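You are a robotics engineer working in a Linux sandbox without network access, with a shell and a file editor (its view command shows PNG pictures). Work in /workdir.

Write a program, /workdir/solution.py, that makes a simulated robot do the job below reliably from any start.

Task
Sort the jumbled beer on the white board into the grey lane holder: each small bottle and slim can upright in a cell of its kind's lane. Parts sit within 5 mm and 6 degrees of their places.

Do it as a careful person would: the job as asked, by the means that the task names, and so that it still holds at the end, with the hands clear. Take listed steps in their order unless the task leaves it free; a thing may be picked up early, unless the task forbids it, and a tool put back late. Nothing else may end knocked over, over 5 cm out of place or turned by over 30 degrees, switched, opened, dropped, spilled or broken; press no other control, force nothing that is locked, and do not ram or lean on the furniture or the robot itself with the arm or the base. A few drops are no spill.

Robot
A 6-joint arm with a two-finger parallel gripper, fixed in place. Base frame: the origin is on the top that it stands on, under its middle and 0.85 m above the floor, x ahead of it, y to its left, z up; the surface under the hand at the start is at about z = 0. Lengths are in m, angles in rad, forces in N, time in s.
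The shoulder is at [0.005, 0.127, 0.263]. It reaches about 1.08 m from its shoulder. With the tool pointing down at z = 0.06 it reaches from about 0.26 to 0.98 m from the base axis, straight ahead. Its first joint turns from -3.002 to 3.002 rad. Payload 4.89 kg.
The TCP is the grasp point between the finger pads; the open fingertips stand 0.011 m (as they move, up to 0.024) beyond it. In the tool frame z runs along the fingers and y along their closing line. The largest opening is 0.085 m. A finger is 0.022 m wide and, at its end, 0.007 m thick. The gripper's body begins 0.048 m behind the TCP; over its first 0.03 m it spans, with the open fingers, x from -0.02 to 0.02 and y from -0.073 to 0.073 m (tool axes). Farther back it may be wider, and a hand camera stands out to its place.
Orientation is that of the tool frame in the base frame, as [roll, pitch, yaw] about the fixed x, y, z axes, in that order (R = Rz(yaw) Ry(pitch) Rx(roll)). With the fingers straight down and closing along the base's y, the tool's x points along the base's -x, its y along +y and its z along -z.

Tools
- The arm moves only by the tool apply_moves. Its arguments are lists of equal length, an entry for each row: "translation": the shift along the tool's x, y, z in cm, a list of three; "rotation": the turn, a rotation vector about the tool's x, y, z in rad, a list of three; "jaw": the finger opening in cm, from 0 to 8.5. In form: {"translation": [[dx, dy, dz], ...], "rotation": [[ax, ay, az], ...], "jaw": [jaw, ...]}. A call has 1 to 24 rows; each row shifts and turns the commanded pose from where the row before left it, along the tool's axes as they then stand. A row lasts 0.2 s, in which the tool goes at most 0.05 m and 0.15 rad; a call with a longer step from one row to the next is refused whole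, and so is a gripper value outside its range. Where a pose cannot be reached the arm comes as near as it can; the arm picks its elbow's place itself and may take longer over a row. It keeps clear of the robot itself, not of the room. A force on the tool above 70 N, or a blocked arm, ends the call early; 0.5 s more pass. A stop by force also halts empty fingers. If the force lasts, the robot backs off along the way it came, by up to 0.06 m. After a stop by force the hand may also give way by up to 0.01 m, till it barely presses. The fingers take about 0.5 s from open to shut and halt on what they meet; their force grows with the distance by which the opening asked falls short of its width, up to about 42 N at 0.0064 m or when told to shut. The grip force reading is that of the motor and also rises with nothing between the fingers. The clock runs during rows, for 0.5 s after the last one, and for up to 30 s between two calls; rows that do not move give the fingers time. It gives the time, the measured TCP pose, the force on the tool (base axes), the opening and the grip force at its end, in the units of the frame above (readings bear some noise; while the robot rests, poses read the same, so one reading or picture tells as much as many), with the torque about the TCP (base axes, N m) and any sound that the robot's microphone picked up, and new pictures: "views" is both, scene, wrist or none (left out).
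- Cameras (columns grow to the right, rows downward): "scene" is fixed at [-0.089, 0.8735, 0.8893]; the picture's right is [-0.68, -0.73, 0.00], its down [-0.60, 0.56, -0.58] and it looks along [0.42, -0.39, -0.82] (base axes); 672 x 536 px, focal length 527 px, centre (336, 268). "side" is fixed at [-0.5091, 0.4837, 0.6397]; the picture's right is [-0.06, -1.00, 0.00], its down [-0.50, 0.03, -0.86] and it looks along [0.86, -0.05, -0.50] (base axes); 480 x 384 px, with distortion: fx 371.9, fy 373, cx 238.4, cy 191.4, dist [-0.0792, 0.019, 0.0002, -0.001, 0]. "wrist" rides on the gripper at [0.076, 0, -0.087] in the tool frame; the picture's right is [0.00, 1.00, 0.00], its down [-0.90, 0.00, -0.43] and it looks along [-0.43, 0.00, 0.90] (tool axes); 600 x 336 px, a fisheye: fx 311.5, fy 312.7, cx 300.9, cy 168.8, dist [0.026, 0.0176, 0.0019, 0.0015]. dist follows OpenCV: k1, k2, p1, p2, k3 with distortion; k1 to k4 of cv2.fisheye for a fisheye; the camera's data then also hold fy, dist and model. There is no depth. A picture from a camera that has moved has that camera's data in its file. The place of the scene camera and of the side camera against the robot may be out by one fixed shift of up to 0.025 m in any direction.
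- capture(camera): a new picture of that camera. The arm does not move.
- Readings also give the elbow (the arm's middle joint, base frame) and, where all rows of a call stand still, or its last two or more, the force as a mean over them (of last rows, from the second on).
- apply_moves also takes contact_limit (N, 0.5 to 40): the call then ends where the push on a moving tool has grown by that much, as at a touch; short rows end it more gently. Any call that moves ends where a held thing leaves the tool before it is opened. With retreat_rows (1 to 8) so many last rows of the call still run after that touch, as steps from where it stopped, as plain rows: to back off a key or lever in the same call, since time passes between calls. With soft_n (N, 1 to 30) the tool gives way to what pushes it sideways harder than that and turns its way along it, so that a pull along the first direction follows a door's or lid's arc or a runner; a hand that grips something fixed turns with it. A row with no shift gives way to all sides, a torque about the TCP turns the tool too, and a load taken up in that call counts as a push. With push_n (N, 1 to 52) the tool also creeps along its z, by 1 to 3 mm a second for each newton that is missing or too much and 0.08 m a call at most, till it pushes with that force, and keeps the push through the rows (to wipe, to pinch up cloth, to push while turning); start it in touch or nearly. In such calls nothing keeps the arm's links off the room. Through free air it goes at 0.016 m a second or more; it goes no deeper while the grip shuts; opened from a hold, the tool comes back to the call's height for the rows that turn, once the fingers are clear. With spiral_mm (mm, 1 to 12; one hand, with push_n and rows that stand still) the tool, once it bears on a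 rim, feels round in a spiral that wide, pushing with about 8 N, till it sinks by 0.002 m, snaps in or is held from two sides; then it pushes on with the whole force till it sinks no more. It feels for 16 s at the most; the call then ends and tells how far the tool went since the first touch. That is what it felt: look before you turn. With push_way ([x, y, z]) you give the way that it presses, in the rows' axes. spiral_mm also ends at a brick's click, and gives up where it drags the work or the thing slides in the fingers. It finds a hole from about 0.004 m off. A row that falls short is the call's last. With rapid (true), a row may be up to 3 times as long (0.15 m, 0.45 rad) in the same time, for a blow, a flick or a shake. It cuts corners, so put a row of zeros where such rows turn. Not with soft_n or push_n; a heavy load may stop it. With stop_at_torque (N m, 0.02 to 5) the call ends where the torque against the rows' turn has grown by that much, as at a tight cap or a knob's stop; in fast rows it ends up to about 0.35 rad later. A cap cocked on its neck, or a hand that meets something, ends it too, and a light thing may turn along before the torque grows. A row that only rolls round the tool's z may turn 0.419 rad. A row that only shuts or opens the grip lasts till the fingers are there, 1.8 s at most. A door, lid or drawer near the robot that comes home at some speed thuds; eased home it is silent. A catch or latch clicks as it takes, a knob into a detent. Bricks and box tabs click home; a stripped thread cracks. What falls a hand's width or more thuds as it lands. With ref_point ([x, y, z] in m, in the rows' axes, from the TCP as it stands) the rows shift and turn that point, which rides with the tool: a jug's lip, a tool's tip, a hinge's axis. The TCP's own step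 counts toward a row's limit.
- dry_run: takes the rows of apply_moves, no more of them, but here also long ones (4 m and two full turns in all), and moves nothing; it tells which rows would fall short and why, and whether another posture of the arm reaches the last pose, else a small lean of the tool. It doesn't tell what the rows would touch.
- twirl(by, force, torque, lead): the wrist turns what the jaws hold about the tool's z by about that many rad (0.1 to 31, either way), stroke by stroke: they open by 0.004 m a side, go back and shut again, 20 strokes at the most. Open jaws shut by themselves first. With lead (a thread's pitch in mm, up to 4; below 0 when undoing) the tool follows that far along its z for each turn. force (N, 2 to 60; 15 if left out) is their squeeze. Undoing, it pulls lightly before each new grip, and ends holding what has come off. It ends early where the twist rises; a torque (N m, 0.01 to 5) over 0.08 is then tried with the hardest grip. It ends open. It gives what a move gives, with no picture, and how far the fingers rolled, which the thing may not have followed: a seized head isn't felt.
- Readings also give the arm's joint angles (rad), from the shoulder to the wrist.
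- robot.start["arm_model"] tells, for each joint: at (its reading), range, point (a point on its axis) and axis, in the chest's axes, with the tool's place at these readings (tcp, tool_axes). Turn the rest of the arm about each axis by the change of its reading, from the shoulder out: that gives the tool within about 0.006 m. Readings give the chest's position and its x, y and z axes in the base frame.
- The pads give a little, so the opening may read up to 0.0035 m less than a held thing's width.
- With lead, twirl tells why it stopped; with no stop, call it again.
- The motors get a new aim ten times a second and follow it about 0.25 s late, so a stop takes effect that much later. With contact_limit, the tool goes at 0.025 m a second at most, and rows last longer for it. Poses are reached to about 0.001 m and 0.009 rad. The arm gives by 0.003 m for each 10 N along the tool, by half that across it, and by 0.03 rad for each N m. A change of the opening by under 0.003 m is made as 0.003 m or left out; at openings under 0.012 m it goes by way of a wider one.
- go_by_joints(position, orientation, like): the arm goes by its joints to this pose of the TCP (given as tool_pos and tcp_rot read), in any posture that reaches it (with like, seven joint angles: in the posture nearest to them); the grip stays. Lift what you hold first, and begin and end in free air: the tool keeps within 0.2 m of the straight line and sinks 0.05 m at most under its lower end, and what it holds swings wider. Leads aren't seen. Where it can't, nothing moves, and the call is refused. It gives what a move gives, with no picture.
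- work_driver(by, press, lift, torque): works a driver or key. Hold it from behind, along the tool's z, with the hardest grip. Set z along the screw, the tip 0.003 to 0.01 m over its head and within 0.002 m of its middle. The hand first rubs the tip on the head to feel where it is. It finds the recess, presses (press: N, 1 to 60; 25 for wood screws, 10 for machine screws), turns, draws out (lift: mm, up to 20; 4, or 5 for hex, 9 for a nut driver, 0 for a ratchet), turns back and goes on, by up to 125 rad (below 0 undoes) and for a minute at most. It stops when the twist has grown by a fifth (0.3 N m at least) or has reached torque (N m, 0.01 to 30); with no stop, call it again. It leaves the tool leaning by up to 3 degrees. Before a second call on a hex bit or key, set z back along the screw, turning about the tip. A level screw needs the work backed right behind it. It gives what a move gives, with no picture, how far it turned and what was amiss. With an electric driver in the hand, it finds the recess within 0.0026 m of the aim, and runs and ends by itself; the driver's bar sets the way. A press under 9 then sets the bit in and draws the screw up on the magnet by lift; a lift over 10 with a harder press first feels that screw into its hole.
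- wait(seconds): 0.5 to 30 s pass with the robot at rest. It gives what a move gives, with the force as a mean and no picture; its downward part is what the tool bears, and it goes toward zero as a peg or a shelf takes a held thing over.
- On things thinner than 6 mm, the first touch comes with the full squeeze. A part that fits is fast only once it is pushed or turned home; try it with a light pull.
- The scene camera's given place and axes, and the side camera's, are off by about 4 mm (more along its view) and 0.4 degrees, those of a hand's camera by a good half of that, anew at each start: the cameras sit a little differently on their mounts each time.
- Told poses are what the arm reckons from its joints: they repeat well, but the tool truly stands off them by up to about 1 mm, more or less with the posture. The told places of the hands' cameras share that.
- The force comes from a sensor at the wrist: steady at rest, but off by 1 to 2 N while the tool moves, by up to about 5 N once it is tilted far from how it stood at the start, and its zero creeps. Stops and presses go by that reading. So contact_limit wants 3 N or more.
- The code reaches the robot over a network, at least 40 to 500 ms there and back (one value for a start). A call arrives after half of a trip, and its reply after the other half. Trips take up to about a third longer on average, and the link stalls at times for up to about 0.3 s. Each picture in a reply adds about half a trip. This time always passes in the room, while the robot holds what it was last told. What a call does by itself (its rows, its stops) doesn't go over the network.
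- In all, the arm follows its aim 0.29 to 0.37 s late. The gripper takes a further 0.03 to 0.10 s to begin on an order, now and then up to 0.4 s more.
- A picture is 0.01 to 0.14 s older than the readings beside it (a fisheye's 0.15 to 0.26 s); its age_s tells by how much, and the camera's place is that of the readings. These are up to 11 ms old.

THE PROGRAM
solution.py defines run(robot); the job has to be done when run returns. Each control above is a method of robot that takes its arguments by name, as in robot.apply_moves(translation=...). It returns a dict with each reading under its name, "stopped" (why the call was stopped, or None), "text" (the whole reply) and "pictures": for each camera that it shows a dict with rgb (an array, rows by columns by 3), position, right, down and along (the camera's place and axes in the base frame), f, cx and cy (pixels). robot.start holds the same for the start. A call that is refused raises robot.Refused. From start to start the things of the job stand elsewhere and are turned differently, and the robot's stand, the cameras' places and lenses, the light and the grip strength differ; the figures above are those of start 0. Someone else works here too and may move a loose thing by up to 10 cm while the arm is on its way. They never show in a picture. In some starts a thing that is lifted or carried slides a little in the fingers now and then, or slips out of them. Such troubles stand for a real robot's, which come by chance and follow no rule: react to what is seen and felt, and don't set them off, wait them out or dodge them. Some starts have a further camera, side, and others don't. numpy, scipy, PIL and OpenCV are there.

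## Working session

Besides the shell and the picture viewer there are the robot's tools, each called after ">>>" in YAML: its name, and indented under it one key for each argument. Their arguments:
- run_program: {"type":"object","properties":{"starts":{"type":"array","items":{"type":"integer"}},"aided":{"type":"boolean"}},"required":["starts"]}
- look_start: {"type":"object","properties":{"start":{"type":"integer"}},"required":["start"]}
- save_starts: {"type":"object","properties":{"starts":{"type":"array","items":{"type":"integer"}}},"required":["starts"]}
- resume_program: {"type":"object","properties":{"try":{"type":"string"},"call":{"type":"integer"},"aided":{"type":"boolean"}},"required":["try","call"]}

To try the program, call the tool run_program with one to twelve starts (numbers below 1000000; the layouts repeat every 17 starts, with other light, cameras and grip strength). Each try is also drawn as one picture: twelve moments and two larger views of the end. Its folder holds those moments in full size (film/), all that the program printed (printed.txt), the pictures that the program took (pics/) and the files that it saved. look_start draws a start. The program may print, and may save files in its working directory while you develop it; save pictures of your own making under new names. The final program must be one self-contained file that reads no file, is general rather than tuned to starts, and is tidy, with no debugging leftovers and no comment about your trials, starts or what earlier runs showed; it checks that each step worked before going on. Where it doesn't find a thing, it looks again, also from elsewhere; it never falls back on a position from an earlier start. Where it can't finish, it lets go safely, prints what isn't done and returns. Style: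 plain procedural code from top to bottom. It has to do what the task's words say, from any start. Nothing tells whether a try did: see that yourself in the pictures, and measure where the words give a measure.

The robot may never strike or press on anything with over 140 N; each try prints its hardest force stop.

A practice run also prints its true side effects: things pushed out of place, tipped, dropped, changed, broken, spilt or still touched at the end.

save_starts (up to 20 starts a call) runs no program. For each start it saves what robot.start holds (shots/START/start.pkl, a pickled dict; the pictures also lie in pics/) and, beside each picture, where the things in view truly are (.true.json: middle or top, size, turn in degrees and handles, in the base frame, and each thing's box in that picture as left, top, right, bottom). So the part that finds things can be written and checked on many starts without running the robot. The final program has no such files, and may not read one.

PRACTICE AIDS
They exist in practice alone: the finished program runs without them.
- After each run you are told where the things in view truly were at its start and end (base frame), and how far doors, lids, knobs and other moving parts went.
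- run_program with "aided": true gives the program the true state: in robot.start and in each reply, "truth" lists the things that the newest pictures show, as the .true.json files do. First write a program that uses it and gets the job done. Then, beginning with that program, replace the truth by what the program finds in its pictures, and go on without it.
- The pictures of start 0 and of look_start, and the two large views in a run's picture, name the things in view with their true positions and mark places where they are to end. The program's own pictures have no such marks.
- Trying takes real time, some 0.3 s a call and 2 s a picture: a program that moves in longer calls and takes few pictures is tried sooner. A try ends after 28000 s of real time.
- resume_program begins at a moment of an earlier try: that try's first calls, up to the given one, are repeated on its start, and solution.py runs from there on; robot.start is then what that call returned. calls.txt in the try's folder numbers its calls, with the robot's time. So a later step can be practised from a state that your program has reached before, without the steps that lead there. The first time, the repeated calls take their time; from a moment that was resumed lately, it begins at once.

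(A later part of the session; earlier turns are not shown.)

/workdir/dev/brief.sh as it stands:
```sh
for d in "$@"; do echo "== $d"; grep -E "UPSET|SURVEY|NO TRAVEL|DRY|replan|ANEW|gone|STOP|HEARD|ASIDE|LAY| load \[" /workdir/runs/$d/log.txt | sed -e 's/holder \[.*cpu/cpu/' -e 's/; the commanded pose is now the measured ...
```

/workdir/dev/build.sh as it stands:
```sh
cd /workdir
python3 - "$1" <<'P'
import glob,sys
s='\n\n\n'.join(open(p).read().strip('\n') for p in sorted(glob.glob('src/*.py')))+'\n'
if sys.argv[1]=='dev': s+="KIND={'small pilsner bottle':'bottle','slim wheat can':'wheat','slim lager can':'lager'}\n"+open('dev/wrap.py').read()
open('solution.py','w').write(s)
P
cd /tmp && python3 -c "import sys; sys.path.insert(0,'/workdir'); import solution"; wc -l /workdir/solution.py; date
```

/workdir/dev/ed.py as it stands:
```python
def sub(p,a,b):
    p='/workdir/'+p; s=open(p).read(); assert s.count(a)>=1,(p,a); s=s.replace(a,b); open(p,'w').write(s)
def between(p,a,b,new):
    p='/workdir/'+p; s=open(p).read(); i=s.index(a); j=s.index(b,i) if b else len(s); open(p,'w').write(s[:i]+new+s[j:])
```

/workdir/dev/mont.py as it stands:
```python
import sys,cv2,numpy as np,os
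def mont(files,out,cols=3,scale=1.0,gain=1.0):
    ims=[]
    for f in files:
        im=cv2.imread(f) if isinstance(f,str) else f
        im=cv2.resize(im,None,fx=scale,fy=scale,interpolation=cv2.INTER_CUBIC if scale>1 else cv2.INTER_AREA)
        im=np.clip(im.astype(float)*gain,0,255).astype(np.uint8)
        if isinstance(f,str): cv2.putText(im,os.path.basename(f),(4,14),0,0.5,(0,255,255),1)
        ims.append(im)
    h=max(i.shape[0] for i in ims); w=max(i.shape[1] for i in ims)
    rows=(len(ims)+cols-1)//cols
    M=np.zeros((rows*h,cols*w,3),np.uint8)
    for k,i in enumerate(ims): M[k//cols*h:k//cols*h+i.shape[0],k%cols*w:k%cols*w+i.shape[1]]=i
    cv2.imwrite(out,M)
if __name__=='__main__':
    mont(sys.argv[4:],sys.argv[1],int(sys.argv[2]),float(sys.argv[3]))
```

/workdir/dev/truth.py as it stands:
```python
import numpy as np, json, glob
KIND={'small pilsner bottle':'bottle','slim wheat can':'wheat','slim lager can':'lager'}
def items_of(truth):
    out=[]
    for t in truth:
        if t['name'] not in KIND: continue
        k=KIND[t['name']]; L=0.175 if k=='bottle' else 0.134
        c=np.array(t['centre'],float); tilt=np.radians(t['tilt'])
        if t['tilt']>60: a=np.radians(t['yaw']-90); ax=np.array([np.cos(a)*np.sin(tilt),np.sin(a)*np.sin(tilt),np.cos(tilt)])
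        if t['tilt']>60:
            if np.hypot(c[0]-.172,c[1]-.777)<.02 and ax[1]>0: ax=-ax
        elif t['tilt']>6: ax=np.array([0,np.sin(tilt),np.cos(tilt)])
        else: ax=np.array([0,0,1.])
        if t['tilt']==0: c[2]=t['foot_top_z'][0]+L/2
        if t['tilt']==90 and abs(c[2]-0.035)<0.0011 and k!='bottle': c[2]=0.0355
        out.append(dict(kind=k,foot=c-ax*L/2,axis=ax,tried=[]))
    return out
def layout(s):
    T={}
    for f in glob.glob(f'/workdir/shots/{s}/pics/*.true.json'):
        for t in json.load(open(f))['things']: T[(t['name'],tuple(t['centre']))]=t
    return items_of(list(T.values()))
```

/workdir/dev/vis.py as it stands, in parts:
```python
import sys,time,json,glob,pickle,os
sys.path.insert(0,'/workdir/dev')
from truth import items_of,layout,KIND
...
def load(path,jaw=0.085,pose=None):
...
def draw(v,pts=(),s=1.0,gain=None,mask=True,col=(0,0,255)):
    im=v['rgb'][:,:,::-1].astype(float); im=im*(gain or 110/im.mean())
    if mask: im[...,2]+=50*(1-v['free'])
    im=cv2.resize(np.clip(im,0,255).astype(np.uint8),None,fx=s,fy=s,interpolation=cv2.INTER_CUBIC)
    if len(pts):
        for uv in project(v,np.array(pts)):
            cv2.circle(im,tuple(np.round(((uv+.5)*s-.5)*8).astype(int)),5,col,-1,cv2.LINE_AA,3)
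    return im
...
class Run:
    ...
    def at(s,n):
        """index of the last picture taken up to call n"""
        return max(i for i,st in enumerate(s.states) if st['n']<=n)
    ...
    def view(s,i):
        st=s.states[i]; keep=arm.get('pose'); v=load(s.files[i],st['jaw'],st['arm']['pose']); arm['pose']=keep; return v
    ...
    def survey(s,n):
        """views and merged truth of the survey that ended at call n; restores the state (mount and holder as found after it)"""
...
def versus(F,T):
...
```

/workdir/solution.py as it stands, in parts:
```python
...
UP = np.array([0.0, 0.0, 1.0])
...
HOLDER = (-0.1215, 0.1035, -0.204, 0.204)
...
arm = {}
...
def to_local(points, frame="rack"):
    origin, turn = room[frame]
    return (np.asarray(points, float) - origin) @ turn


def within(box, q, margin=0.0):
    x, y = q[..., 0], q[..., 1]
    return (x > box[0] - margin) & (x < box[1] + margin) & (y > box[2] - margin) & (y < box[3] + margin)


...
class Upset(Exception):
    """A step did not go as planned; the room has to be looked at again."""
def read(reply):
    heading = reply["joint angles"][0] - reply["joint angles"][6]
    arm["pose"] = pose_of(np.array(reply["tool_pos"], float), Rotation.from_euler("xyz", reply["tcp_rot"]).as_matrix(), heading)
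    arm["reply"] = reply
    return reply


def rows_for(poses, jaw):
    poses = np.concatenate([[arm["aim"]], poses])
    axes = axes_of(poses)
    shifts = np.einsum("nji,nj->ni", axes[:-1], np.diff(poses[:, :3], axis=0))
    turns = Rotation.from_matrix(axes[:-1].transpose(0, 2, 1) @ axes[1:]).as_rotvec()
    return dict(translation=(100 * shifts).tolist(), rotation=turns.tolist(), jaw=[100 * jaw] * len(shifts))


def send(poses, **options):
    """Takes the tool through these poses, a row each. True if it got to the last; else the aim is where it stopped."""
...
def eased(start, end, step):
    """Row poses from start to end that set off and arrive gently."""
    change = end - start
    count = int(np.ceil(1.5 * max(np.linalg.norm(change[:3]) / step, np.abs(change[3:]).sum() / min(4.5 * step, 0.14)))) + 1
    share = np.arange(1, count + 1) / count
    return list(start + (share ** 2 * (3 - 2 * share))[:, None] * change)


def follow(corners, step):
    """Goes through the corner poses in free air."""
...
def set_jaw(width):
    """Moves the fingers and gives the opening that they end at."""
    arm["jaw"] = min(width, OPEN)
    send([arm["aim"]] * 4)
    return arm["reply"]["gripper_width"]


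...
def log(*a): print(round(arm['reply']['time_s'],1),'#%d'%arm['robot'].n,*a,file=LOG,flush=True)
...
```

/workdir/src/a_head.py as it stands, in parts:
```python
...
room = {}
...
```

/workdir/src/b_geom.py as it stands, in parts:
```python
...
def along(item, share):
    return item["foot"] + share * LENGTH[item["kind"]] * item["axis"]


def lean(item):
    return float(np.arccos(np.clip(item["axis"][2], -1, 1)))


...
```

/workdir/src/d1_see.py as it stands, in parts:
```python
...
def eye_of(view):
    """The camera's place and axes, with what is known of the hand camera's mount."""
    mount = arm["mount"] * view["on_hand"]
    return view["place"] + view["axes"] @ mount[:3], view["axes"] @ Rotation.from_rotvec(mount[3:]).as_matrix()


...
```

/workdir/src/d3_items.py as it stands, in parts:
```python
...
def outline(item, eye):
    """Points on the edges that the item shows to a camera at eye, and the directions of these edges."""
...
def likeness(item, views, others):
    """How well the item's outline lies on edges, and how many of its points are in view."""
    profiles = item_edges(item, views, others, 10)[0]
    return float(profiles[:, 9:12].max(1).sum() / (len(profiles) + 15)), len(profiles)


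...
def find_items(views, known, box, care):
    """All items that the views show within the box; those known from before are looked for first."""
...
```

```bash
cd /workdir && cat > dev/inject.py <<'E'


# practice only: lets go of the load now and then to exercise the recovery
_carry=carry
def carry(plan):
    if 'rng' not in globals(): globals()['rng']=np.random.default_rng(int(arm['robot'].start['pictures']['wrist']['rgb'].astype(int).sum())); globals()['DROPS']=[0]
    to_cell=within(HOLDER,to_local(plan['setting']['foot'],'holder'))
    if DROPS[0]<4 and rng.random()<(0.2 if to_cell else 0.12):
        DROPS[0]+=1
        follow([plan["carry"][0]+(arm["aim"]-plan["grasp"]["pose"])*[1,1,0,1,1,1]],0.01); arm['back']=UP
        poses=[]
        for c in plan['carry'][1:]: poses+=eased(poses[-1] if poses else arm['aim'],c,0.025)+[c]
        if len(poses)>4:
            k=int(rng.integers(int(len(poses)*0.4),len(poses)-1)); j=max(k-6,0)
            if j: send(poses[:j])
            rows=rows_for(np.array(poses[j:k+3]),0.0)
            rows['jaw']=[0.0]*(k-j)+[100*(arm['held']+0.006)]*(len(rows['jaw'])-(k-j))
            read(arm['robot'].apply_moves(**rows)); arm['aim']=arm['pose'].copy(); set_jaw(0.0)
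            log('INJECT drop',arm['pose'],arm['reply']['gripper_width'])
            raise Upset('practice drop')
    return _carry(plan)
E
python3 - <<'E'
import sys; sys.path.insert(0,'/workdir/dev')
from ed import *
sub('dev/build.sh',"if sys.argv[1]=='dev': s+=","if sys.argv[1] in('dev','drop'): s+=")
sub('dev/build.sh',"open('solution.py','w')","if sys.argv[1]=='drop': s+=open('dev/inject.py').read()\nopen('solution.py','w')")
sub('dev/brief.sh','"UPSET|','"INJECT|UPSET|')
E
bash dev/build.sh drop; rm -rf bak/src_013; cp -r src bak/src_013
```

```text
1586 /workdir/solution.py
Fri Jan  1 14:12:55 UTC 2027
```

>>> run_program:
  starts: [51,52,53,55,58,59]
  aided: true

```text
start 51: the program ran to its end; ended at 1710 s after 860 calls; force stops 0; side effects: none; picture: runs/013_start51/film.png
truly, at the start (base frame, m): small pilsner bottle middle [0.436, 0.207, 0.097], turned -150.0 degrees; small pilsner bottle middle [0.346, 0.127, 0.097], turned -103.0 degrees; small pilsner bottle middle [0.422, 0.845, 0.097], turned 169.0 degrees; small pilsner bottle middle [0.354, 0.741, 0.097], turned -9.0 degrees; slim wheat can middle [0.442, 0.735, 0.076], turned -150.0 degrees; slim wheat can middle [0.259, 0.21, 0.076], turned -103.0 degrees; slim wheat can middle [0.424, 0.472, 0.035], turned 174.0 degrees; slim wheat can middle [0.174, 0.175, 0.035], turned -172.0 degrees; slim wheat can middle [0.302, 0.82, 0.035], turned 93.0 degrees; slim wheat can middle [0.436, 0.125, 0.076], turned 85.0 degrees; slim lager can middle [0.349, 0.212, 0.076], turned -150.0 degrees; slim lager can middle [0.256, 0.126, 0.076], turned -103.0 degrees; slim lager can middle [0.262, 0.738, 0.076], turned -56.0 degrees; slim lager can middle [0.436, 0.627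, 0.035], turned 6.0 degrees; slim lager can middle [0.436, 0.32, 0.035], turned -9.0 degrees; slim lager can middle [0.172, 0.777, 0.035], turned 173.0 degrees
truly, at the end (base frame, m): small pilsner bottle middle [0.198, 0.578, 0.101], turned -150.0 degrees; small pilsner bottle middle [0.261, 0.577, 0.1], turned -88.0 degrees; small pilsner bottle middle [0.199, 0.641, 0.1], turned 172.0 degrees; small pilsner bottle middle [0.261, 0.64, 0.1], turned -4.0 degrees; slim wheat can middle [0.197, 0.507, 0.08], turned -150.0 degrees; slim wheat can middle [0.261, 0.444, 0.08], turned -118.0 degrees; slim wheat can middle [0.262, 0.508, 0.08], turned 78.0 degrees; slim wheat can middle [0.325, 0.509, 0.08], turned -82.0 degrees; slim wheat can middle [0.196, 0.446, 0.08], turned 158.0 degrees; slim wheat can middle [0.325, 0.443, 0.08], turned 100.0 degrees; slim lager can middle [0.324, 0.374, 0.08], turned -105.0 degrees; slim lager can middle [0.197, 0.311, 0.08], turned -73.0 degrees; slim lager can middle [0.323, 0.31, 0.08], turned -101.0 degrees; slim lager can middle [0.261, 0.311, 0.08], turned 123.0 degrees; slim lager can middle [0.261, 0.374, 0.08], turned 67.0 degrees; slim lager can middle [0.197, 0.373, 0.08], turned -173.0 degrees
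Looking again: practice drop
Looking again: practice drop
Looking again: the bottle won't go down
Looking again: practice drop
Looking again: the bottle is not where it was
Looking again: stopped in row 9: the held thing left the tool; the commanded pose is now the measured one
16 of 16 cells hold an upright item of their lane's kind.

start 52: the program ran to its end; ended at 1486 s after 784 calls; force stops 0; side effects: none; picture: runs/013_start52/film.png
truly, at the start (base frame, m): small pilsner bottle middle [0.436, 0.207, 0.097], turned -150.0 degrees; small pilsner bottle middle [0.346, 0.127, 0.097], turned -103.0 degrees; small pilsner bottle middle [0.474, 0.821, 0.097], turned 72.0 degrees; small pilsner bottle middle [0.354, 0.741, 0.097], turned -9.0 degrees; slim wheat can middle [0.442, 0.735, 0.076], turned -150.0 degrees; slim wheat can middle [0.259, 0.21, 0.076], turned -103.0 degrees; slim wheat can middle [0.424, 0.472, 0.035], turned 174.0 degrees; slim wheat can middle [0.174, 0.175, 0.035], turned -172.0 degrees; slim wheat can middle [0.302, 0.82, 0.035], turned 93.0 degrees; slim wheat can middle [0.471, 0.119, 0.076], turned -160.0 degrees; slim lager can middle [0.349, 0.212, 0.076], turned -150.0 degrees; slim lager can middle [0.256, 0.126, 0.076], turned -103.0 degrees; slim lager can middle [0.262, 0.738, 0.076], turned -56.0 degrees; slim lager can middle [0.436, 0.627, 0.035], turned 6.0 degrees; slim lager can middle [0.436, 0.32, 0.035], turned -9.0 degrees; slim lager can middle [0.172, 0.777, 0.035], turned 173.0 degrees
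truly, at the end (base frame, m): small pilsner bottle middle [0.198, 0.577, 0.101], turned -150.0 degrees; small pilsner bottle middle [0.262, 0.641, 0.1], turned -103.0 degrees; small pilsner bottle middle [0.261, 0.577, 0.1], turned 42.0 degrees; small pilsner bottle middle [0.198, 0.64, 0.101], turned -9.0 degrees; slim wheat can middle [0.262, 0.445, 0.08], turned -165.0 degrees; slim wheat can middle [0.261, 0.506, 0.08], turned -148.0 degrees; slim wheat can middle [0.197, 0.443, 0.08], turned 36.0 degrees; slim wheat can middle [0.325, 0.443, 0.08], turned 155.0 degrees; slim wheat can middle [0.197, 0.508, 0.08], turned 160.0 degrees; slim wheat can middle [0.326, 0.508, 0.08], turned -101.0 degrees; slim lager can middle [0.323, 0.373, 0.08], turned -105.0 degrees; slim lager can middle [0.197, 0.31, 0.08], turned -58.0 degrees; slim lager can middle [0.259, 0.311, 0.08], turned -56.0 degrees; slim lager can middle [0.325, 0.309, 0.08], turned 7.0 degrees; slim lager can middle [0.261, 0.374, 0.08], turned 67.0 degrees; slim lager can middle [0.197, 0.374, 0.08], turned 111.0 degrees
Looking again: practice drop
Looking again: practice drop
Looking again: practice drop
Looking again: practice drop
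16 of 16 cells hold an upright item of their lane's kind.

start 53: the program ran to its end; ended at 1199 s after 581 calls; force stops 0; side effects: none; picture: runs/013_start53/film.png
truly, at the start (base frame, m): small pilsner bottle middle [0.436, 0.207, 0.097], turned -150.0 degrees; small pilsner bottle middle [0.346, 0.127, 0.097], turned -103.0 degrees; small pilsner bottle middle [0.439, 0.82, 0.097], turned -56.0 degrees; small pilsner bottle middle [0.354, 0.741, 0.097], turned -9.0 degrees; slim wheat can middle [0.442, 0.735, 0.076], turned -150.0 degrees; slim wheat can middle [0.259, 0.21, 0.076], turned -103.0 degrees; slim wheat can middle [0.424, 0.472, 0.035], turned 174.0 degrees; slim wheat can middle [0.174, 0.175, 0.035], turned -172.0 degrees; slim wheat can middle [0.302, 0.82, 0.035], turned 93.0 degrees; slim wheat can middle [0.467, 0.116, 0.076], turned -150.0 degrees; slim lager can middle [0.349, 0.212, 0.076], turned -150.0 degrees; slim lager can middle [0.256, 0.126, 0.076], turned -103.0 degrees; slim lager can middle [0.262, 0.738, 0.076], turned -56.0 degrees; slim lager can middle [0.436, 0.627, 0.035], turned 6.0 degrees; slim lager can middle [0.436, 0.32, 0.035], turned -9.0 degrees; slim lager can middle [0.172, 0.777, 0.035], turned 173.0 degrees
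truly, at the end (base frame, m): small pilsner bottle middle [0.198, 0.577, 0.101], turned -167.0 degrees; small pilsner bottle middle [0.262, 0.64, 0.1], turned -88.0 degrees; small pilsner bottle middle [0.198, 0.64, 0.101], turned -25.0 degrees; small pilsner bottle middle [0.263, 0.577, 0.1], turned -9.0 degrees; slim wheat can middle [0.326, 0.507, 0.08], turned -150.0 degrees; slim wheat can middle [0.261, 0.506, 0.08], turned -115.0 degrees; slim wheat can middle [0.198, 0.506, 0.08], turned 159.0 degrees; slim wheat can middle [0.26, 0.443, 0.08], turned 37.0 degrees; slim wheat can middle [0.198, 0.443, 0.08], turned 160.0 degrees; slim wheat can middle [0.326, 0.442, 0.08], turned -135.0 degrees; slim lager can middle [0.325, 0.371, 0.08], turned -105.0 degrees; slim lager can middle [0.197, 0.309, 0.08], turned -73.0 degrees; slim lager can middle [0.325, 0.309, 0.08], turned -54.0 degrees; slim lager can middle [0.262, 0.373, 0.08], turned 37.0 degrees; slim lager can middle [0.263, 0.309, 0.08], turned 51.0 degrees; slim lager can middle [0.198, 0.372, 0.08], turned -173.0 degrees
Looking again: stopped in row 7: the held thing left the tool; the commanded pose is now the measured one
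16 of 16 cells hold an upright item of their lane's kind.

start 55: the program ran to its end; ended at 1882 s after 932 calls; force stops 0; side effects: none; picture: runs/013_start55/film.png
truly, at the start (base frame, m): small pilsner bottle middle [0.436, 0.207, 0.097], turned -150.0 degrees; small pilsner bottle middle [0.346, 0.127, 0.097], turned -103.0 degrees; small pilsner bottle middle [0.439, 0.82, 0.097], turned -56.0 degrees; small pilsner bottle middle [0.354, 0.741, 0.097], turned -9.0 degrees; slim wheat can middle [0.442, 0.735, 0.076], turned -150.0 degrees; slim wheat can middle [0.259, 0.21, 0.076], turned -103.0 degrees; slim wheat can middle [0.424, 0.472, 0.035], turned 174.0 degrees; slim wheat can middle [0.174, 0.175, 0.035], turned -172.0 degrees; slim wheat can middle [0.302, 0.82, 0.035], turned 93.0 degrees; slim wheat can middle [0.436, 0.125, 0.076], turned 85.0 degrees; slim lager can middle [0.349, 0.212, 0.076], turned -150.0 degrees; slim lager can middle [0.265, 0.128, 0.076], turned -28.0 degrees; slim lager can middle [0.262, 0.738, 0.076], turned -56.0 degrees; slim lager can middle [0.436, 0.627, 0.035], turned 6.0 degrees; slim lager can middle [0.436, 0.32, 0.035], turned -9.0 degrees; slim lager can middle [0.172, 0.777, 0.035], turned 173.0 degrees
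truly, at the end (base frame, m): small pilsner bottle middle [0.604, 0.424, 0.027], turned 87.0 degrees; small pilsner bottle middle [0.262, 0.577, 0.101], turned -73.0 degrees; small pilsner bottle middle [0.198, 0.578, 0.1], turned -56.0 degrees; small pilsner bottle middle [0.198, 0.64, 0.101], turned -9.0 degrees; slim wheat can middle [0.261, 0.445, 0.08], turned -165.0 degrees; slim wheat can middle [0.261, 0.506, 0.08], turned -58.0 degrees; slim wheat can middle [0.197, 0.507, 0.08], turned 157.0 degrees; slim wheat can middle [0.325, 0.446, 0.08], turned 27.0 degrees; slim wheat can middle [0.197, 0.444, 0.08], turned 157.0 degrees; slim wheat can middle [0.325, 0.507, 0.08], turned 128.0 degrees; slim lager can middle [0.326, 0.374, 0.08], turned 165.0 degrees; slim lager can middle [0.261, 0.31, 0.08], turned -118.0 degrees; slim lager can middle [0.199, 0.312, 0.08], turned 52.0 degrees; slim lager can middle [0.197, 0.373, 0.08], turned 98.0 degrees; slim lager can middle [0.326, 0.31, 0.08], turned 38.0 degrees; slim lager can middle [0.265, 0.37, 0.08], turned -126.0 degrees
Looking again: practice drop
Looking again: practice drop
Looking again: practice drop
Looking again: the holder has moved
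Looking again: stopped in row 9: the held thing left the tool; the commanded pose is now the measured one
Looking again: practice drop
15 of 16 cells hold an upright item of their lane's kind.
Not done: no item was found for 1 of the cells.

start 58: the program ran to its end; ended at 2090 s after 999 calls; force stops 0; side effects: none; picture: runs/013_start58/film.png
truly, at the start (base frame, m): small pilsner bottle middle [0.548, 0.257, 0.088], turned -23.0 degrees; small pilsner bottle middle [0.342, 0.118, 0.097], turned 33.0 degrees; small pilsner bottle middle [0.439, 0.82, 0.097], turned -56.0 degrees; small pilsner bottle middle [0.548, 0.696, 0.088], turned -149.0 degrees; slim wheat can middle [0.442, 0.735, 0.076], turned -150.0 degrees; slim wheat can middle [0.259, 0.21, 0.076], turned -103.0 degrees; slim wheat can middle [0.424, 0.472, 0.035], turned 174.0 degrees; slim wheat can middle [0.174, 0.175, 0.035], turned -172.0 degrees; slim wheat can middle [0.302, 0.82, 0.035], turned 93.0 degrees; slim wheat can middle [0.567, 0.123, 0.067], turned -121.0 degrees; slim lager can middle [0.349, 0.212, 0.076], turned -150.0 degrees; slim lager can middle [0.256, 0.126, 0.076], turned -103.0 degrees; slim lager can middle [0.262, 0.738, 0.076], turned -56.0 degrees; slim lager can middle [0.436, 0.627, 0.035], turned 6.0 degrees; slim lager can middle [0.436, 0.32, 0.035], turned -9.0 degrees; slim lager can middle [0.172, 0.777, 0.035], turned 173.0 degrees
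truly, at the end (base frame, m): small pilsner bottle middle [0.199, 0.641, 0.101], turned -53.0 degrees; small pilsner bottle middle [0.263, 0.64, 0.1], turned 48.0 degrees; small pilsner bottle middle [0.198, 0.578, 0.101], turned -56.0 degrees; small pilsner bottle middle [0.262, 0.577, 0.1], turned -149.0 degrees; slim wheat can middle [0.262, 0.507, 0.08], turned -149.0 degrees; slim wheat can middle [0.197, 0.508, 0.08], turned -148.0 degrees; slim wheat can middle [0.198, 0.443, 0.08], turned 142.0 degrees; slim wheat can middle [0.327, 0.507, 0.08], turned -83.0 degrees; slim wheat can middle [0.261, 0.444, 0.08], turned -140.0 degrees; slim wheat can middle [0.326, 0.443, 0.08], turned -76.0 degrees; slim lager can middle [0.326, 0.374, 0.08], turned -90.0 degrees; slim lager can middle [0.197, 0.31, 0.08], turned -72.0 degrees; slim lager can middle [0.325, 0.309, 0.08], turned -145.0 degrees; slim lager can middle [0.197, 0.373, 0.08], turned 97.0 degrees; slim lager can middle [0.262, 0.373, 0.08], turned 51.0 degrees; slim lager can middle [0.261, 0.311, 0.08], turned -98.0 degrees
Looking again: practice drop
Looking again: practice drop
Looking again: practice drop
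Looking again: practice drop
Looking again: stopped in row 6: the held thing left the tool; the commanded pose is now the measured one
16 of 16 cells hold an upright item of their lane's kind.

start 59: the program ran to its end; ended at 1534 s after 793 calls; force stops 0; side effects: none; picture: runs/013_start59/film.png
truly, at the start (base frame, m): small pilsner bottle middle [0.436, 0.207, 0.097], turned -150.0 degrees; small pilsner bottle middle [0.346, 0.127, 0.097], turned -103.0 degrees; small pilsner bottle middle [0.439, 0.82, 0.097], turned -56.0 degrees; small pilsner bottle middle [0.354, 0.741, 0.097], turned -9.0 degrees; slim wheat can middle [0.442, 0.735, 0.076], turned -150.0 degrees; slim wheat can middle [0.259, 0.21, 0.076], turned -103.0 degrees; slim wheat can middle [0.424, 0.472, 0.035], turned 174.0 degrees; slim wheat can middle [0.174, 0.175, 0.035], turned -172.0 degrees; slim wheat can middle [0.302, 0.82, 0.035], turned 93.0 degrees; slim wheat can middle [0.471, 0.116, 0.076], turned 107.0 degrees; slim lager can middle [0.349, 0.212, 0.076], turned -150.0 degrees; slim lager can middle [0.256, 0.126, 0.076], turned -103.0 degrees; slim lager can middle [0.262, 0.738, 0.076], turned -56.0 degrees; slim lager can middle [0.436, 0.627, 0.035], turned 6.0 degrees; slim lager can middle [0.436, 0.32, 0.035], turned -9.0 degrees; slim lager can middle [0.172, 0.777, 0.035], turned 173.0 degrees
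truly, at the end (base frame, m): small pilsner bottle middle [0.198, 0.577, 0.101], turned -150.0 degrees; small pilsner bottle middle [0.261, 0.64, 0.1], turned -173.0 degrees; small pilsner bottle middle [0.198, 0.64, 0.101], turned -26.0 degrees; small pilsner bottle middle [0.261, 0.578, 0.1], turned -9.0 degrees; slim wheat can middle [0.325, 0.444, 0.08], turned -150.0 degrees; slim wheat can middle [0.26, 0.507, 0.08], turned -118.0 degrees; slim wheat can middle [0.197, 0.444, 0.08], turned 38.0 degrees; slim wheat can middle [0.262, 0.445, 0.08], turned 66.0 degrees; slim wheat can middle [0.197, 0.507, 0.08], turned 159.0 degrees; slim wheat can middle [0.324, 0.507, 0.08], turned 164.0 degrees; slim lager can middle [0.26, 0.373, 0.08], turned -175.0 degrees; slim lager can middle [0.198, 0.31, 0.08], turned -73.0 degrees; slim lager can middle [0.326, 0.374, 0.08], turned -55.0 degrees; slim lager can middle [0.324, 0.311, 0.08], turned 6.0 degrees; slim lager can middle [0.261, 0.31, 0.08], turned 54.0 degrees; slim lager can middle [0.197, 0.374, 0.08], turned 152.0 degrees
Looking again: practice drop
Looking again: practice drop
Looking again: practice drop
Looking again: practice drop
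16 of 16 cells hold an upright item of their lane's kind.
```

```bash
cd /workdir && for s in 51 55 58; do echo "== $s"; grep -E "INJECT|UPSET|SURVEY|  new |gone|ASIDE|LAY|replan|DRY|NO TRAV" runs/013_start$s/log.txt | awk '!($2=="#33" && $3=="new")' | sed -e 's/holder \[.*cpu/cpu/' -e 's/; the commanded pose is now the measured one//' | cut -c1-160; done
```

```text
== 51
53.6 #33 SURVEY 16 sorted 0 cpu 18
158.8 #72 INJECT drop [ 0.2283  0.5377  0.181  -0.0016  0.0036 -0.    ] 0.0
158.8 #72 UPSET in move_item practice drop [ 0.2283  0.5377  0.181  -0.0016  0.0036 -0.    ] 0.0
197.4 #103 SURVEY 16 sorted 0 cpu 18
197.4 #103      new lager [0.3278 0.5861 0.0586] [1.   0.03 0.  ] sc 0.185 err [-1.2  1.1  0.6] tilt 90/88 
226.6 #107   DRY would fall short: row 7, 8 (row 7: the arm would meet the robot's body; short by 0.009 m and 0.052 rad; no clear posture reaches the last pose 
226.6 #107   take: replan
243.0 #113   DRY would fall short: row 7, 8 (row 7: the arm would meet the robot's body; short by 0.009 m and 0.052 rad; no clear posture reaches the last pose 
243.0 #113   take: replan
368.2 #173 INJECT drop [ 0.4401  0.4722  0.1343  2.0402 -0.0004 -0.73  ] 0.0
368.2 #173 UPSET in move_item practice drop [ 0.4401  0.4722  0.1343  2.0402 -0.0004 -0.73  ] 0.0
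414.2 #205 SURVEY 16 sorted 1 cpu 20
414.2 #205      new wheat [0.406  0.5322 0.036 ] [-0.23  0.97  0.  ] sc 0.168 err [ 0.  -0.8  0. ] tilt 90/90 
414.2 #205      new bottle [0.4726 0.6613 0.036 ] [-0.09  1.    0.  ] sc 0.159 err [-1.4 29.3  0. ] tilt 90/90 WRONGKIND
414.2 #205      gone lager [0.4366 0.6282 0.036 ] [ 0.09 -1.    0.  ]
583.4 #293 UPSET in set_down the bottle won't go down [ 0.4443  0.6578  0.114  -1.308  -0.0041  1.075 ] 0.053
632.7 #329 SURVEY 16 sorted 2 cpu 16
632.7 #329      new lager [0.4344 0.6838 0.076 ] [0. 0. 1.] sc 0.151 err [0.4 1.8 0. ] tilt 0/180 
632.7 #329      gone bottle [0.4413 0.6676 0.0965] [0. 0. 1.]
856.7 #431 INJECT drop [ 0.2667  0.5889  0.2293 -0.0036  0.0036 -0.002 ] 0.0
856.7 #431 UPSET in move_item practice drop [ 0.2667  0.5889  0.2293 -0.0036  0.0036 -0.002 ] 0.0
893.1 #461 SURVEY 16 sorted 4 cpu 21
893.1 #461      new bottle [0.2463 0.6388 0.104 ] [-0.45 -0.    0.89] sc 0.194 err [ 0.3  0.8 -0. ] tilt 27/27 
893.1 #461      new bottle [0.1866 0.6421 0.1033] [-0.16  0.    0.99] sc 0.106 err [-0.4  0.1  0.3] tilt 9/9 
893.1 #461      gone bottle [0.1979 0.6409 0.1005] [0. 0. 1.]
925.8 #468   take: replan
943.8 #475 UPSET in measure_item the bottle is not where it was [ 0.2105  0.6397  0.2227  0.219  -0.0991 -0.3277] 0.0853
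981.7 #505 SURVEY 16 sorted 4 cpu 15
981.7 #505      new bottle [0.2463 0.6386 0.1042] [-0.45 -0.    0.89] sc 0.197 err [0.3 0.6 0.2] tilt 27/27 
981.7 #505      gone bottle [0.2462 0.6394 0.1097] [-0.43 -0.    0.9 ]
1022.5 #517 UPSET in move_item stopped in row 9: the held thing left the tool [ 0.202   0.6396  0.2271  0.2028 -0.1133 -0.4803] 0.0
1060.5 #547 SURVEY 16 sorted 6 cpu 17
1060.5 #547      new bottle [0.2612 0.6408 0.1005] [0. 0. 1.] sc 0.187 err [ 0.2  0.8 -0.5] tilt 0/0 
1060.5 #547      new bottle [0.1984 0.6421 0.1005] [0. 0. 1.] sc 0.170 err [-0.6  1.1 -0.5] tilt 0/0 
1060.5 #547      gone bottle [0.1869 0.6421 0.1033] [-0.16  0.    0.99]
1685.5 #857 SURVEY 16 sorted 16 cpu 15
== 55
49.6 #33 SURVEY 16 sorted 0 cpu 18
314.4 #154 INJECT drop [ 0.29    0.4788  0.1807 -0.0016  0.0016  0.002 ] 0.0
314.4 #154 UPSET in move_item practice drop [ 0.29    0.4788  0.1807 -0.0016  0.0016  0.002 ] 0.0
348.8 #185 SURVEY 16 sorted 2 cpu 20
348.8 #185      new lager [0.2693 0.4413 0.0553] [-0.03 -0.98  0.19] sc 0.216 err [0.3 0.3 0.3] tilt 79/79 
436.4 #220 INJECT drop [ 0.2614  0.3734  0.1811 -0.0016 -0.0036  0.002 ] 0.0
436.4 #220 UPSET in move_item practice drop [ 0.2614  0.3734  0.1811 -0.0016 -0.0036  0.002 ] 0.0
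470.9 #251 SURVEY 16 sorted 3 cpu 20
470.9 #251      new lager [0.2648 0.3702 0.08  ] [0. 0. 1.] sc 0.216 err [-0.2  0.2  0. ] tilt 0/0 
525.6 #268 INJECT drop [ 0.4775  0.4324  0.2285 -1.5776  0.0016 -0.002 ] 0.0
525.6 #268 UPSET in move_item practice drop [ 0.4775  0.4324  0.2285 -1.5776  0.0016 -0.002 ] 0.0
624.6 #327 SURVEY 15 sorted 3 cpu 123
699.8 #351 UPSET in check_room the holder has moved [0.4401 0.3256 0.2163 1.5706 0.0036 0.002 ] 0.0851
798.9 #410 SURVEY 15 sorted 3 cpu 119
844.3 #421 UPSET in carry stopped in row 9: the held thing left the tool [ 0.44    0.3237  0.1793  1.5726 -0.0016 -0.002 ] 0.0104
944.2 #481 SURVEY 15 sorted 3 cpu 119
944.2 #481      new lager [0.4417 0.3248 0.076 ] [0. 0. 1.] sc 0.189 err [ 0.7 -0.2  0. ] tilt 0/0 
1345.6 #667 INJECT drop [ 0.3153  0.4463  0.1806  0.8656  0.0016 -0.003 ] 0.0
1345.6 #667 UPSET in move_item practice drop [ 0.3153  0.4463  0.1806  0.8656  0.0016 -0.003 ] 0.0
1441.3 #727 SURVEY 15 sorted 10 cpu 119
1441.3 #727      new wheat [0.3247 0.4459 0.08  ] [0. 0. 1.] sc 0.250 err [-0.3 -0.1  0. ] tilt 0/0 
1848.0 #930 SURVEY 15 sorted 15 cpu 173
== 58
59.2 #33 SURVEY 16 sorted 0 cpu 17
426.8 #179 INJECT drop [ 0.1737  0.771   0.1576  0.2542  0.0037 -1.066 ] 0.0499
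426.8 #179 UPSET in move_item practice drop [ 0.1737  0.771   0.1576  0.2542  0.0037 -1.066 ] 0.0499
437.7 #188 UPSET in set_down the lager won't go down [ 0.1773  0.7728  0.1652  0.2628  0.0096 -1.0861] 0.0499
444.9 #192 UPSET in carry stopped in row 16: the held thing left the tool [ 0.2159  0.6636  0.1614  0.169   0.009  -1.0921] 0.0
492.7 #223 SURVEY 16 sorted 3 cpu 19
492.7 #223      new lager [0.222  0.6233 0.0513] [ 0.59 -0.79 -0.13] sc 0.194 err [1.  0.3 0.3] tilt 98/99 
995.8 #427 INJECT drop [ 0.3264  0.5066  0.1793 -0.0016 -0.0016 -0.004 ] 0.0
995.8 #427 UPSET in move_item practice drop [ 0.3264  0.5066  0.1793 -0.0016 -0.0016 -0.004 ] 0.0
1107.4 #487 SURVEY 16 sorted 9 cpu 55
1107.4 #487      new wheat [0.4428 0.4767 0.0484] [ 0.98 -0.    0.22] sc 0.188 err [ 0.8 -0.3  1.4] tilt 78/78 
1432.3 #624 INJECT drop [ 0.3447  0.2998  0.1804 -2.3236 -0.0066  0.003 ] 0.0488
1432.3 #624 UPSET in move_item practice drop [ 0.3447  0.2998  0.1804 -2.3236 -0.0066  0.003 ] 0.0488
1507.0 #678 UPSET in set_down the lager won't go down [ 0.428   0.2317  0.1668 -2.3546  0.0056 -0.003 ] 0.048
1581.5 #732 UPSET in set_down the lager won't go down [ 0.3077  0.1416  0.1668 -2.3566  0.0036 -0.004 ] 0.048
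1658.8 #786 UPSET in set_down the lager won't go down [ 0.4427  0.3814  0.167  -2.3556  0.0026  0.002 ] 0.0475
1714.0 #820 SURVEY 16 sorted 14 cpu 14
1714.0 #820      new lager [0.4474 0.376  0.076 ] [0. 0. 1.] sc 0.172 err [ 1.4 -1.   0. ] tilt 0/0 
1714.0 #820      gone lager [0.4432 0.3818 0.076 ] [0. 0. 1.]
1758.6 #835 INJECT drop [ 0.326   0.3107  0.1866  0.7836  0.0036 -0.    ] 0.0
1758.6 #835 UPSET in move_item practice drop [ 0.326   0.3107  0.1866  0.7836  0.0036 -0.    ] 0.0
1760.6 #836 UPSET in recover stopped in row 6: the held thing left the tool [ 0.326   0.3093  0.2129  0.7836 -0.0016 -0.    ] 0.0
1804.1 #866 SURVEY 16 sorted 13 cpu 17
1804.1 #866      new lager [0.3219 0.3069 0.0913] [-0.34 -0.    0.94] sc 0.233 err [ 0.9 -0.1  0.3] tilt 20/21 
1804.1 #866      new lager [0.2498 0.3078 0.08  ] [0. 0. 1.] sc 0.216 err [-4.2 -0.2 -2. ] tilt 0/5 
1804.1 #866      gone lager [0.2626 0.3081 0.08  ] [0. 0. 1.]
2063.7 #996 SURVEY 16 sorted 16 cpu 15
```

```bash
cd /workdir && cat > dev/final.py <<'E'
import pickle,sys,glob,numpy as np
CELL={'small pilsner bottle':[(x,y) for x in (.1975,.2615) for y in (.5776,.6408)],'slim wheat can':[(x,y) for x in (.1975,.2615,.3255) for y in (.4436,.5068)],'slim lager can':[(x,y) for x in (.1975,.2615,.3255) for y in (.3096,.3728)]}
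for d in sorted(sum([glob.glob('/workdir/runs/'+a+'*') for a in sys.argv[1:]],[])):
    try: rec=pickle.load(open(d+'/rec.pkl','rb'))
    except FileNotFoundError: continue
    T={}
    for r in [r for r in rec if r['name']=='capture'][-10:]:
        for t in r['reply'].get('truth') or []: T[(t['name'],tuple(np.round(t['centre'],3)))]=t
    T=list(T.values()); off=[min(np.hypot(t['centre'][0]-x,t['centre'][1]-y) for x,y in CELL[t['name']]) for t in T]
    print(d.split('/')[-1],len(T),'max off %.1f'%(1e3*max(off,default=0)),'tilts',[(t['name'],t['centre'],t['tilt']) for t in T if t['tilt']>1])
E
python3 dev/final.py 011 012 013; sed -n '/#205 SURVEY/,/#370/p' runs/013_start51/log.txt | cut -c1-170 | head -90
```

```text
011_start10 16 max off 1.6 tilts []
011_start18 16 max off 1.7 tilts []
011_start19 16 max off 2.1 tilts []
011_start21 16 max off 1.9 tilts []
011_start25 16 max off 1.7 tilts []
011_start29 16 max off 1.6 tilts []
012_start30 16 max off 166.9 tilts []
012_start31 16 max off 169.2 tilts []
012_start32 16 max off 1.6 tilts []
012_start33 16 max off 168.2 tilts []
012_start39 16 max off 2.1 tilts []
012_start40 16 max off 3.8 tilts []
012_start43 16 max off 1.7 tilts []
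012_start46 16 max off 2.7 tilts []
013_start51 16 max off 2.8 tilts [('slim lager can', [0.261, 0.311, 0.08], 180)]
013_start52 16 max off 2.9 tilts []
013_start53 16 max off 1.9 tilts []
013_start55 16 max off 375.4 tilts [('small pilsner bottle', [0.604, 0.424, 0.027], 90)]
013_start58 16 max off 1.7 tilts []
013_start59 16 max off 2.1 tilts []
414.2 #205 SURVEY 16 sorted 1 holder [0.2607 0.4758] -0.0013 mount [ 1.6 -0.3 -2.3 -4.3 -0.9  2.9] cpu 20
414.2 #205      new wheat [0.406  0.5322 0.036 ] [-0.23  0.97  0.  ] sc 0.168 err [ 0.  -0.8  0. ] tilt 90/90 
414.2 #205      new bottle [0.4726 0.6613 0.036 ] [-0.09  1.    0.  ] sc 0.159 err [-1.4 29.3  0. ] tilt 90/90 WRONGKIND
414.2 #205      gone lager [0.4366 0.6282 0.036 ] [ 0.09 -1.    0.  ]
414.2 #205 PLAN wheat [0.4421 0.7356 0.076 ] lean 0.00 g [ 2.88  0.   -0.  ] -> [0.1967 0.5074] [ 2.88  0.   -0.  ] cost 0.6   cpu 2
439.6 #209   item 1 moved 1.2 like 0.221 89 err [1.2 0.3 0. ] tilt 0/0 
443.7 #212   item 1 moved 0.7 like 0.223 91 err [ 1.3 -0.4  0. ] tilt 0/0 
443.7 #212   item 2 moved 0.3 like 0.238 180 err [ 1.3 -0.1  0. ] tilt 0/0 
448.8 #215   took bias [-0.2  0.1 -1.5] err [ 1.5 -0.1  0.3] tilt 0/0 
450.8 #217   load same w 0.053 err [ 1.4 -0.2  0.3] tilt 0/0 
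460.0 #220   load same w 0.053 err [ 1.1 -0.6  0.4] tilt 0/1 
466.6 #222   feel False left 0.1 [-0.4, -0.3, -2.3] [0.05, -0.03, -0.01]
471.2 #225   item 1 moved 0.5 like 0.212 94 err [ 1.1 -0.3  0. ] tilt 0/0 
471.2 #225 PLAN bottle [0.4726 0.6613 0.036 ] lean 1.57 g [-1.48  0.2  -0.5 ] -> [0.4394 0.6695] [-1.31 -0.    1.07] cost 2.6   cpu 1
489.9 #232   item 1 moved 1.5 like 0.172 46 err [-1.7 30.7  0. ] tilt 90/90 WRONGKIND
498.3 #236   item 1 moved 2.1 like 0.170 75 err [-2.4 30.8  0. ] tilt 90/90 WRONGKIND
498.3 #236   item 2 moved 0.2 like 0.190 121 err [-2.4 30.8  0. ] tilt 90/90 WRONGKIND
503.9 #239   took bias [0. 0. 0.] err [-3.1 33.6  6.5] tilt 90/90 WRONGKIND
507.1 #241   load same w 0.0537 err [-4.1 32.3 10. ] tilt 90/100 WRONGKIND
516.4 #244   load same w 0.0537 err [  3.9 -10.8  33.2] tilt 0/170 WRONGKIND
522.1 #246   feel False left 16.0 [0.0, -1.1, -0.1] [0.17, -0.09, -0.1]
522.1 #247   load same w 0.0537 err [  3.3 -10.2  33.5] tilt 0/170 WRONGKIND
524.3 #249   load same w 0.0537 err [  2.8 -10.1  33.1] tilt 0/170 WRONGKIND
528.5 #251   feel False left 15.7 [0.0, -1.4, -0.4] [0.2, -0.06, -0.09]
528.5 #252   load same w 0.0537 err [  3.8 -10.1  33.2] tilt 0/171 WRONGKIND
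530.7 #254   load same w 0.0537 err [ 3.4 -9.6 33.1] tilt 0/171 WRONGKIND
535.0 #256   feel False left 15.4 [0.1, -1.3, -0.4] [0.2, -0.05, -0.07]
535.0 #257   load same w 0.0537 err [ 3.3 -9.7 32.9] tilt 0/171 WRONGKIND
537.2 #259   load same w 0.0537 err [  3.  -10.5  33.2] tilt 0/171 WRONGKIND
541.7 #261   feel False left 15.4 [0.6, -1.1, -0.8] [0.23, -0.07, -0.05]
541.7 #262   load same w 0.0537 err [ 3.3 -9.5 32.9] tilt 0/172 WRONGKIND
543.9 #264   load same w 0.0537 err [ 3.4 -9.6 32.8] tilt 0/172 WRONGKIND
548.2 #266   feel False left 15.5 [0.3, -1.6, -0.3] [0.19, -0.06, -0.05]
548.2 #267   load same w 0.0537 err [ 3.6 -9.7 33. ] tilt 0/172 WRONGKIND
550.4 #269   load same w 0.0537 err [ 3.2 -9.9 32.9] tilt 0/172 WRONGKIND
554.7 #271   feel False left 15.6 [0.0, -1.5, -0.3] [0.21, -0.03, -0.07]
554.7 #272   load same w 0.0537 err [  3.7 -10.2  33.1] tilt 0/172 WRONGKIND
556.9 #274   load same w 0.0537 err [ 3.6 -9.9 33.5] tilt 0/172 WRONGKIND
561.2 #276   feel False left 15.4 [0.6, -0.9, -0.4] [0.19, -0.06, -0.03]
561.2 #277   load same w 0.0537 err [ 3.2 -9.3 33.8] tilt 0/173 WRONGKIND
563.4 #279   load same w 0.0537 err [ 3.1 -9.8 33.4] tilt 0/173 WRONGKIND
568.0 #281   feel False left 15.2 [0.7, -1.0, -0.1] [0.15, -0.04, 0.01]
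568.0 #282   load same w 0.053 err [  3.3 -10.   33.7] tilt 0/173 WRONGKIND
570.2 #284   load same w 0.053 err [ 2.8 -9.9 33.5] tilt 0/173 WRONGKIND
574.5 #286   feel False left 15.1 [0.5, -1.8, -0.4] [0.13, -0.07, -0.06]
574.5 #287   load same w 0.053 err [ 3.2 -9.1 33.6] tilt 0/173 WRONGKIND
576.7 #289   load same w 0.053 err [ 3.  -9.5 33.2] tilt 0/173 WRONGKIND
581.2 #291   feel False left 15.1 [0.6, -1.8, -0.2] [0.16, -0.03, -0.03]
581.2 #292   load same w 0.053 err [ 3.1 -9.7 33.6] tilt 0/174 WRONGKIND
583.4 #293 UPSET in set_down the bottle won't go down [ 0.4443  0.6578  0.114  -1.308  -0.0041  1.075 ] 0.053
583.4 #294   load same w 0.053 err [ 3.  -9.5 33.7] tilt 0/174 WRONGKIND
583.4 #294   ANEW None
583.4 #295   load same w 0.053 err [ 3.  -9.5 33.7] tilt 0/174 WRONGKIND
583.4 #295   ANEW None
583.4 #296   load same w 0.053 err [ 3.  -9.5 33.7] tilt 0/174 WRONGKIND
583.4 #296   ANEW None
587.1 #297   feel False left 8.5 [0.3, -1.4, -0.7] [0.2, -0.03, -0.04]
632.7 #329 SURVEY 16 sorted 2 holder [0.2607 0.4758] -0.0013 mount [ 1.6 -0.3 -2.3 -4.3 -0.9  2.9] cpu 16
632.7 #329      new lager [0.4344 0.6838 0.076 ] [0. 0. 1.] sc 0.151 err [0.4 1.8 0. ] tilt 0/180 
632.7 #329      gone bottle [0.4413 0.6676 0.0965] [0. 0. 1.]
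632.7 #329 PLAN bottle [0.4355 0.2071 0.0965] lean 0.00 g [-1.57  0.    0.  ] -> [0.1968 0.5782] [-1.57  0.   -0.  ] cost 0.8   cpu 2
666.1 #336   item 1 moved 1.5 like 0.173 140 err [ 0.   1.5 -0.5] tilt 0/0 
669.1 #339   item 1 moved 0.1 like 0.173 140 err [ 0.   1.5 -0.5] tilt 0/0 
669.1 #339   item 2 moved 0.0 like 0.182 280 err [ 0.   1.5 -0.5] tilt 0/0 
674.1 #342   took bias [ 1.7  0.3 -1.3] err [-0.6  0.6 -0.3] tilt 1/0 
677.3 #344   load same w 0.0292 err [-0.8  0.7  0.3] tilt 0/0 
687.9 #347   load same w 0.0292 err [-0.4  0.8 -0.3] tilt 0/0 
694.5 #349   feel False left 0.4 [0.5, -0.4, -2.1] [0.07, -0.09, 0.01]
698.6 #352   item 1 moved 1.3 like 0.197 140 err [-0.2  1.2 -0.5] tilt 0/0 
698.6 #352 PLAN lager [0.437  0.3202 0.036 ] lean 1.57 g [ 1.42  0.   -0.3 ] -> [0.4389 0.2645] [ 1.83 -0.    1.27] cost 1.6   cpu 1
711.3 #358   item 1 moved 2.1 like 0.154 66 err [-0.1 -0.   0. ] tilt 90/90 
719.5 #362   item 1 moved 1.0 like 0.205 77 err [-0.1  0.   0. ] tilt 90/90 
719.5 #362   item 2 moved 0.1 like 0.199 143 err [-0.1 -0.   0. ] tilt 90/90 
725.1 #365   took bias [ 0.4 -0.1 -0.6] err [-0.3 -0.3  1.1] tilt 90/90 
728.3 #367   load same w 0.0524 err [-0.4 -0.2  0.6] tilt 90/90 
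736.7 #370   load same w 0.0524 err [-0.2  0.8  0. ] tilt 1/0 
```

```bash
cd /workdir && cat > /tmp/g12.py <<'E'
exec(open('/workdir/dev/vis.py').read())
R=Run('013_start51'); V,T=R.survey(205); c=np.array([0.474, 0.632, 0.036])
def d(i): return '%s %s ax %s sc %.3f rough %.2f'%(i['kind'],along(i,.5),i['axis'].round(2),i.get('score',0),i.get('rough',0))
rf=refined
def refined(g,v,o,care):
    r=rf(g,v,o,care)
    if np.linalg.norm(along(g,.5)-c)<.05 and lean(g)>.8: print(' care',care,d(g),'=>',d(r),likeness(r,v,o)[1])
    return r
F=find_items(V[:10],room['items'],(-0.2,0.38,-0.44,0.44),1); print(versus(F,T))
b=min(F,key=lambda i:np.linalg.norm(along(i,.5)-c))
ims=[draw(V[k],outline(b,eye_of(V[k])[0])[0],1.0) for k in (0,3,4,5)]
for n in (232,236):
    i=R.at(n); v=R.view(i); ims.append(draw(v,outline(b,eye_of(v)[0])[0],1.0))
for n in (R.at(int([l for l in R.log if 'PLAN lager [0.43' in l and ' 0.68' in l][0].split()[1][1:]))+k for k in (1,2)): ims.append(draw(R.view(n),(),1.0))
cv2.imwrite('/tmp/a.png',np.vstack([np.hstack(ims[k:k+2]) for k in (0,2,4,6)]))
E
python3 /tmp/g12.py
```

```text
 care 0 lager [0.4366 0.6282 0.036 ] ax [ 0.09 -1.    0.  ] sc 0.164 rough 0.49 => lager [0.4488 0.6306 0.036 ] ax [ 0.05 -1.    0.  ] sc 0.018 rough 0.49 763
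 care 0 lager [0.4728 0.6445 0.036 ] ax [-0.13  0.99  0.  ] sc 0.000 rough 0.59 => lager [0.475  0.6356 0.036 ] ax [-0.09  1.    0.  ] sc 0.146 rough 0.59 773
 care 0 bottle [0.4701 0.6648 0.036 ] ax [-0.13  0.99  0.  ] sc 0.000 rough 0.59 => bottle [0.4726 0.6613 0.036 ] ax [-0.09  1.    0.  ] sc 0.159 rough 0.59 575
 care 0 bottle [0.4757 0.6222 0.036 ] ax [ 0.13 -0.99 -0.  ] sc 0.000 rough 0.59 => bottle [0.4747 0.6331 0.036 ] ax [ 0.07 -1.    0.  ] sc 0.075 rough 0.59 894
 care 0 lager [0.4747 0.6285 0.036 ] ax [-0.13  0.99  0.  ] sc 0.000 rough 0.49 => lager [0.475  0.6356 0.036 ] ax [-0.09  1.    0.  ] sc 0.146 rough 0.49 773
 care 0 bottle [0.4721 0.6488 0.036 ] ax [-0.13  0.99  0.  ] sc 0.000 rough 0.49 => bottle [0.4731 0.6499 0.036 ] ax [-0.11  0.99  0.  ] sc 0.120 rough 0.49 639
 care 0 bottle [0.4777 0.6062 0.036 ] ax [ 0.13 -0.99 -0.  ] sc 0.000 rough 0.49 => bottle [0.4789 0.6076 0.036 ] ax [ 0.13 -0.99  0.  ] sc 0.063 rough 0.49 938
 care 0 lager [0.4748 0.5945 0.036 ] ax [0. 1. 0.] sc 0.000 rough 0.32 => lager [0.4775 0.6035 0.036 ] ax [-0.08  1.    0.  ] sc 0.069 rough 0.32 814
 care 0 bottle [0.4748 0.615  0.036 ] ax [0. 1. 0.] sc 0.000 rough 0.32 => bottle [0.4775 0.6179 0.036 ] ax [-0.04  1.    0.  ] sc 0.079 rough 0.32 811
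 care 0 lager [0.5119 0.6094 0.027 ] ax [1. 0. 0.] sc 0.000 rough 0.21 => lager [0.5134 0.5961 0.027 ] ax [0.99 0.14 0.  ] sc 0.001 rough 0.21 895
 care 0 bottle [0.4894 0.6094 0.027 ] ax [-1. -0. -0.] sc 0.000 rough 0.21 => bottle [0.5064 0.6043 0.027 ] ax [-1.    0.01  0.  ] sc -0.004 rough 0.21 1089
 care 0 lager [0.4418 0.6037 0.036 ] ax [0.99 0.13 0.  ] sc 0.000 rough 0.21 => lager [0.4261 0.607  0.036 ] ax [1.   0.05 0.  ] sc 0.033 rough 0.21 987
 care 0 bottle [0.4622 0.6063 0.036 ] ax [0.99 0.13 0.  ] sc 0.000 rough 0.21 => bottle [0.4486 0.6067 0.036 ] ax [1.   0.03 0.  ] sc 0.017 rough 0.21 1029
 care 1 bottle [0.4726 0.6613 0.036 ] ax [-0.09  1.    0.  ] sc 0.159 rough 0.59 => bottle [0.4726 0.6613 0.036 ] ax [-0.09  1.    0.  ] sc 0.159 rough 0.59 575
n 16/16 err med 0.9 max 1.9 minscore 0.148
    MISSED slim lager can [0.474, 0.632, 0.036] tilt 90
    PHANTOM bottle [0.4726 0.6613 0.036 ] lean 1.57 sc 0.159
```

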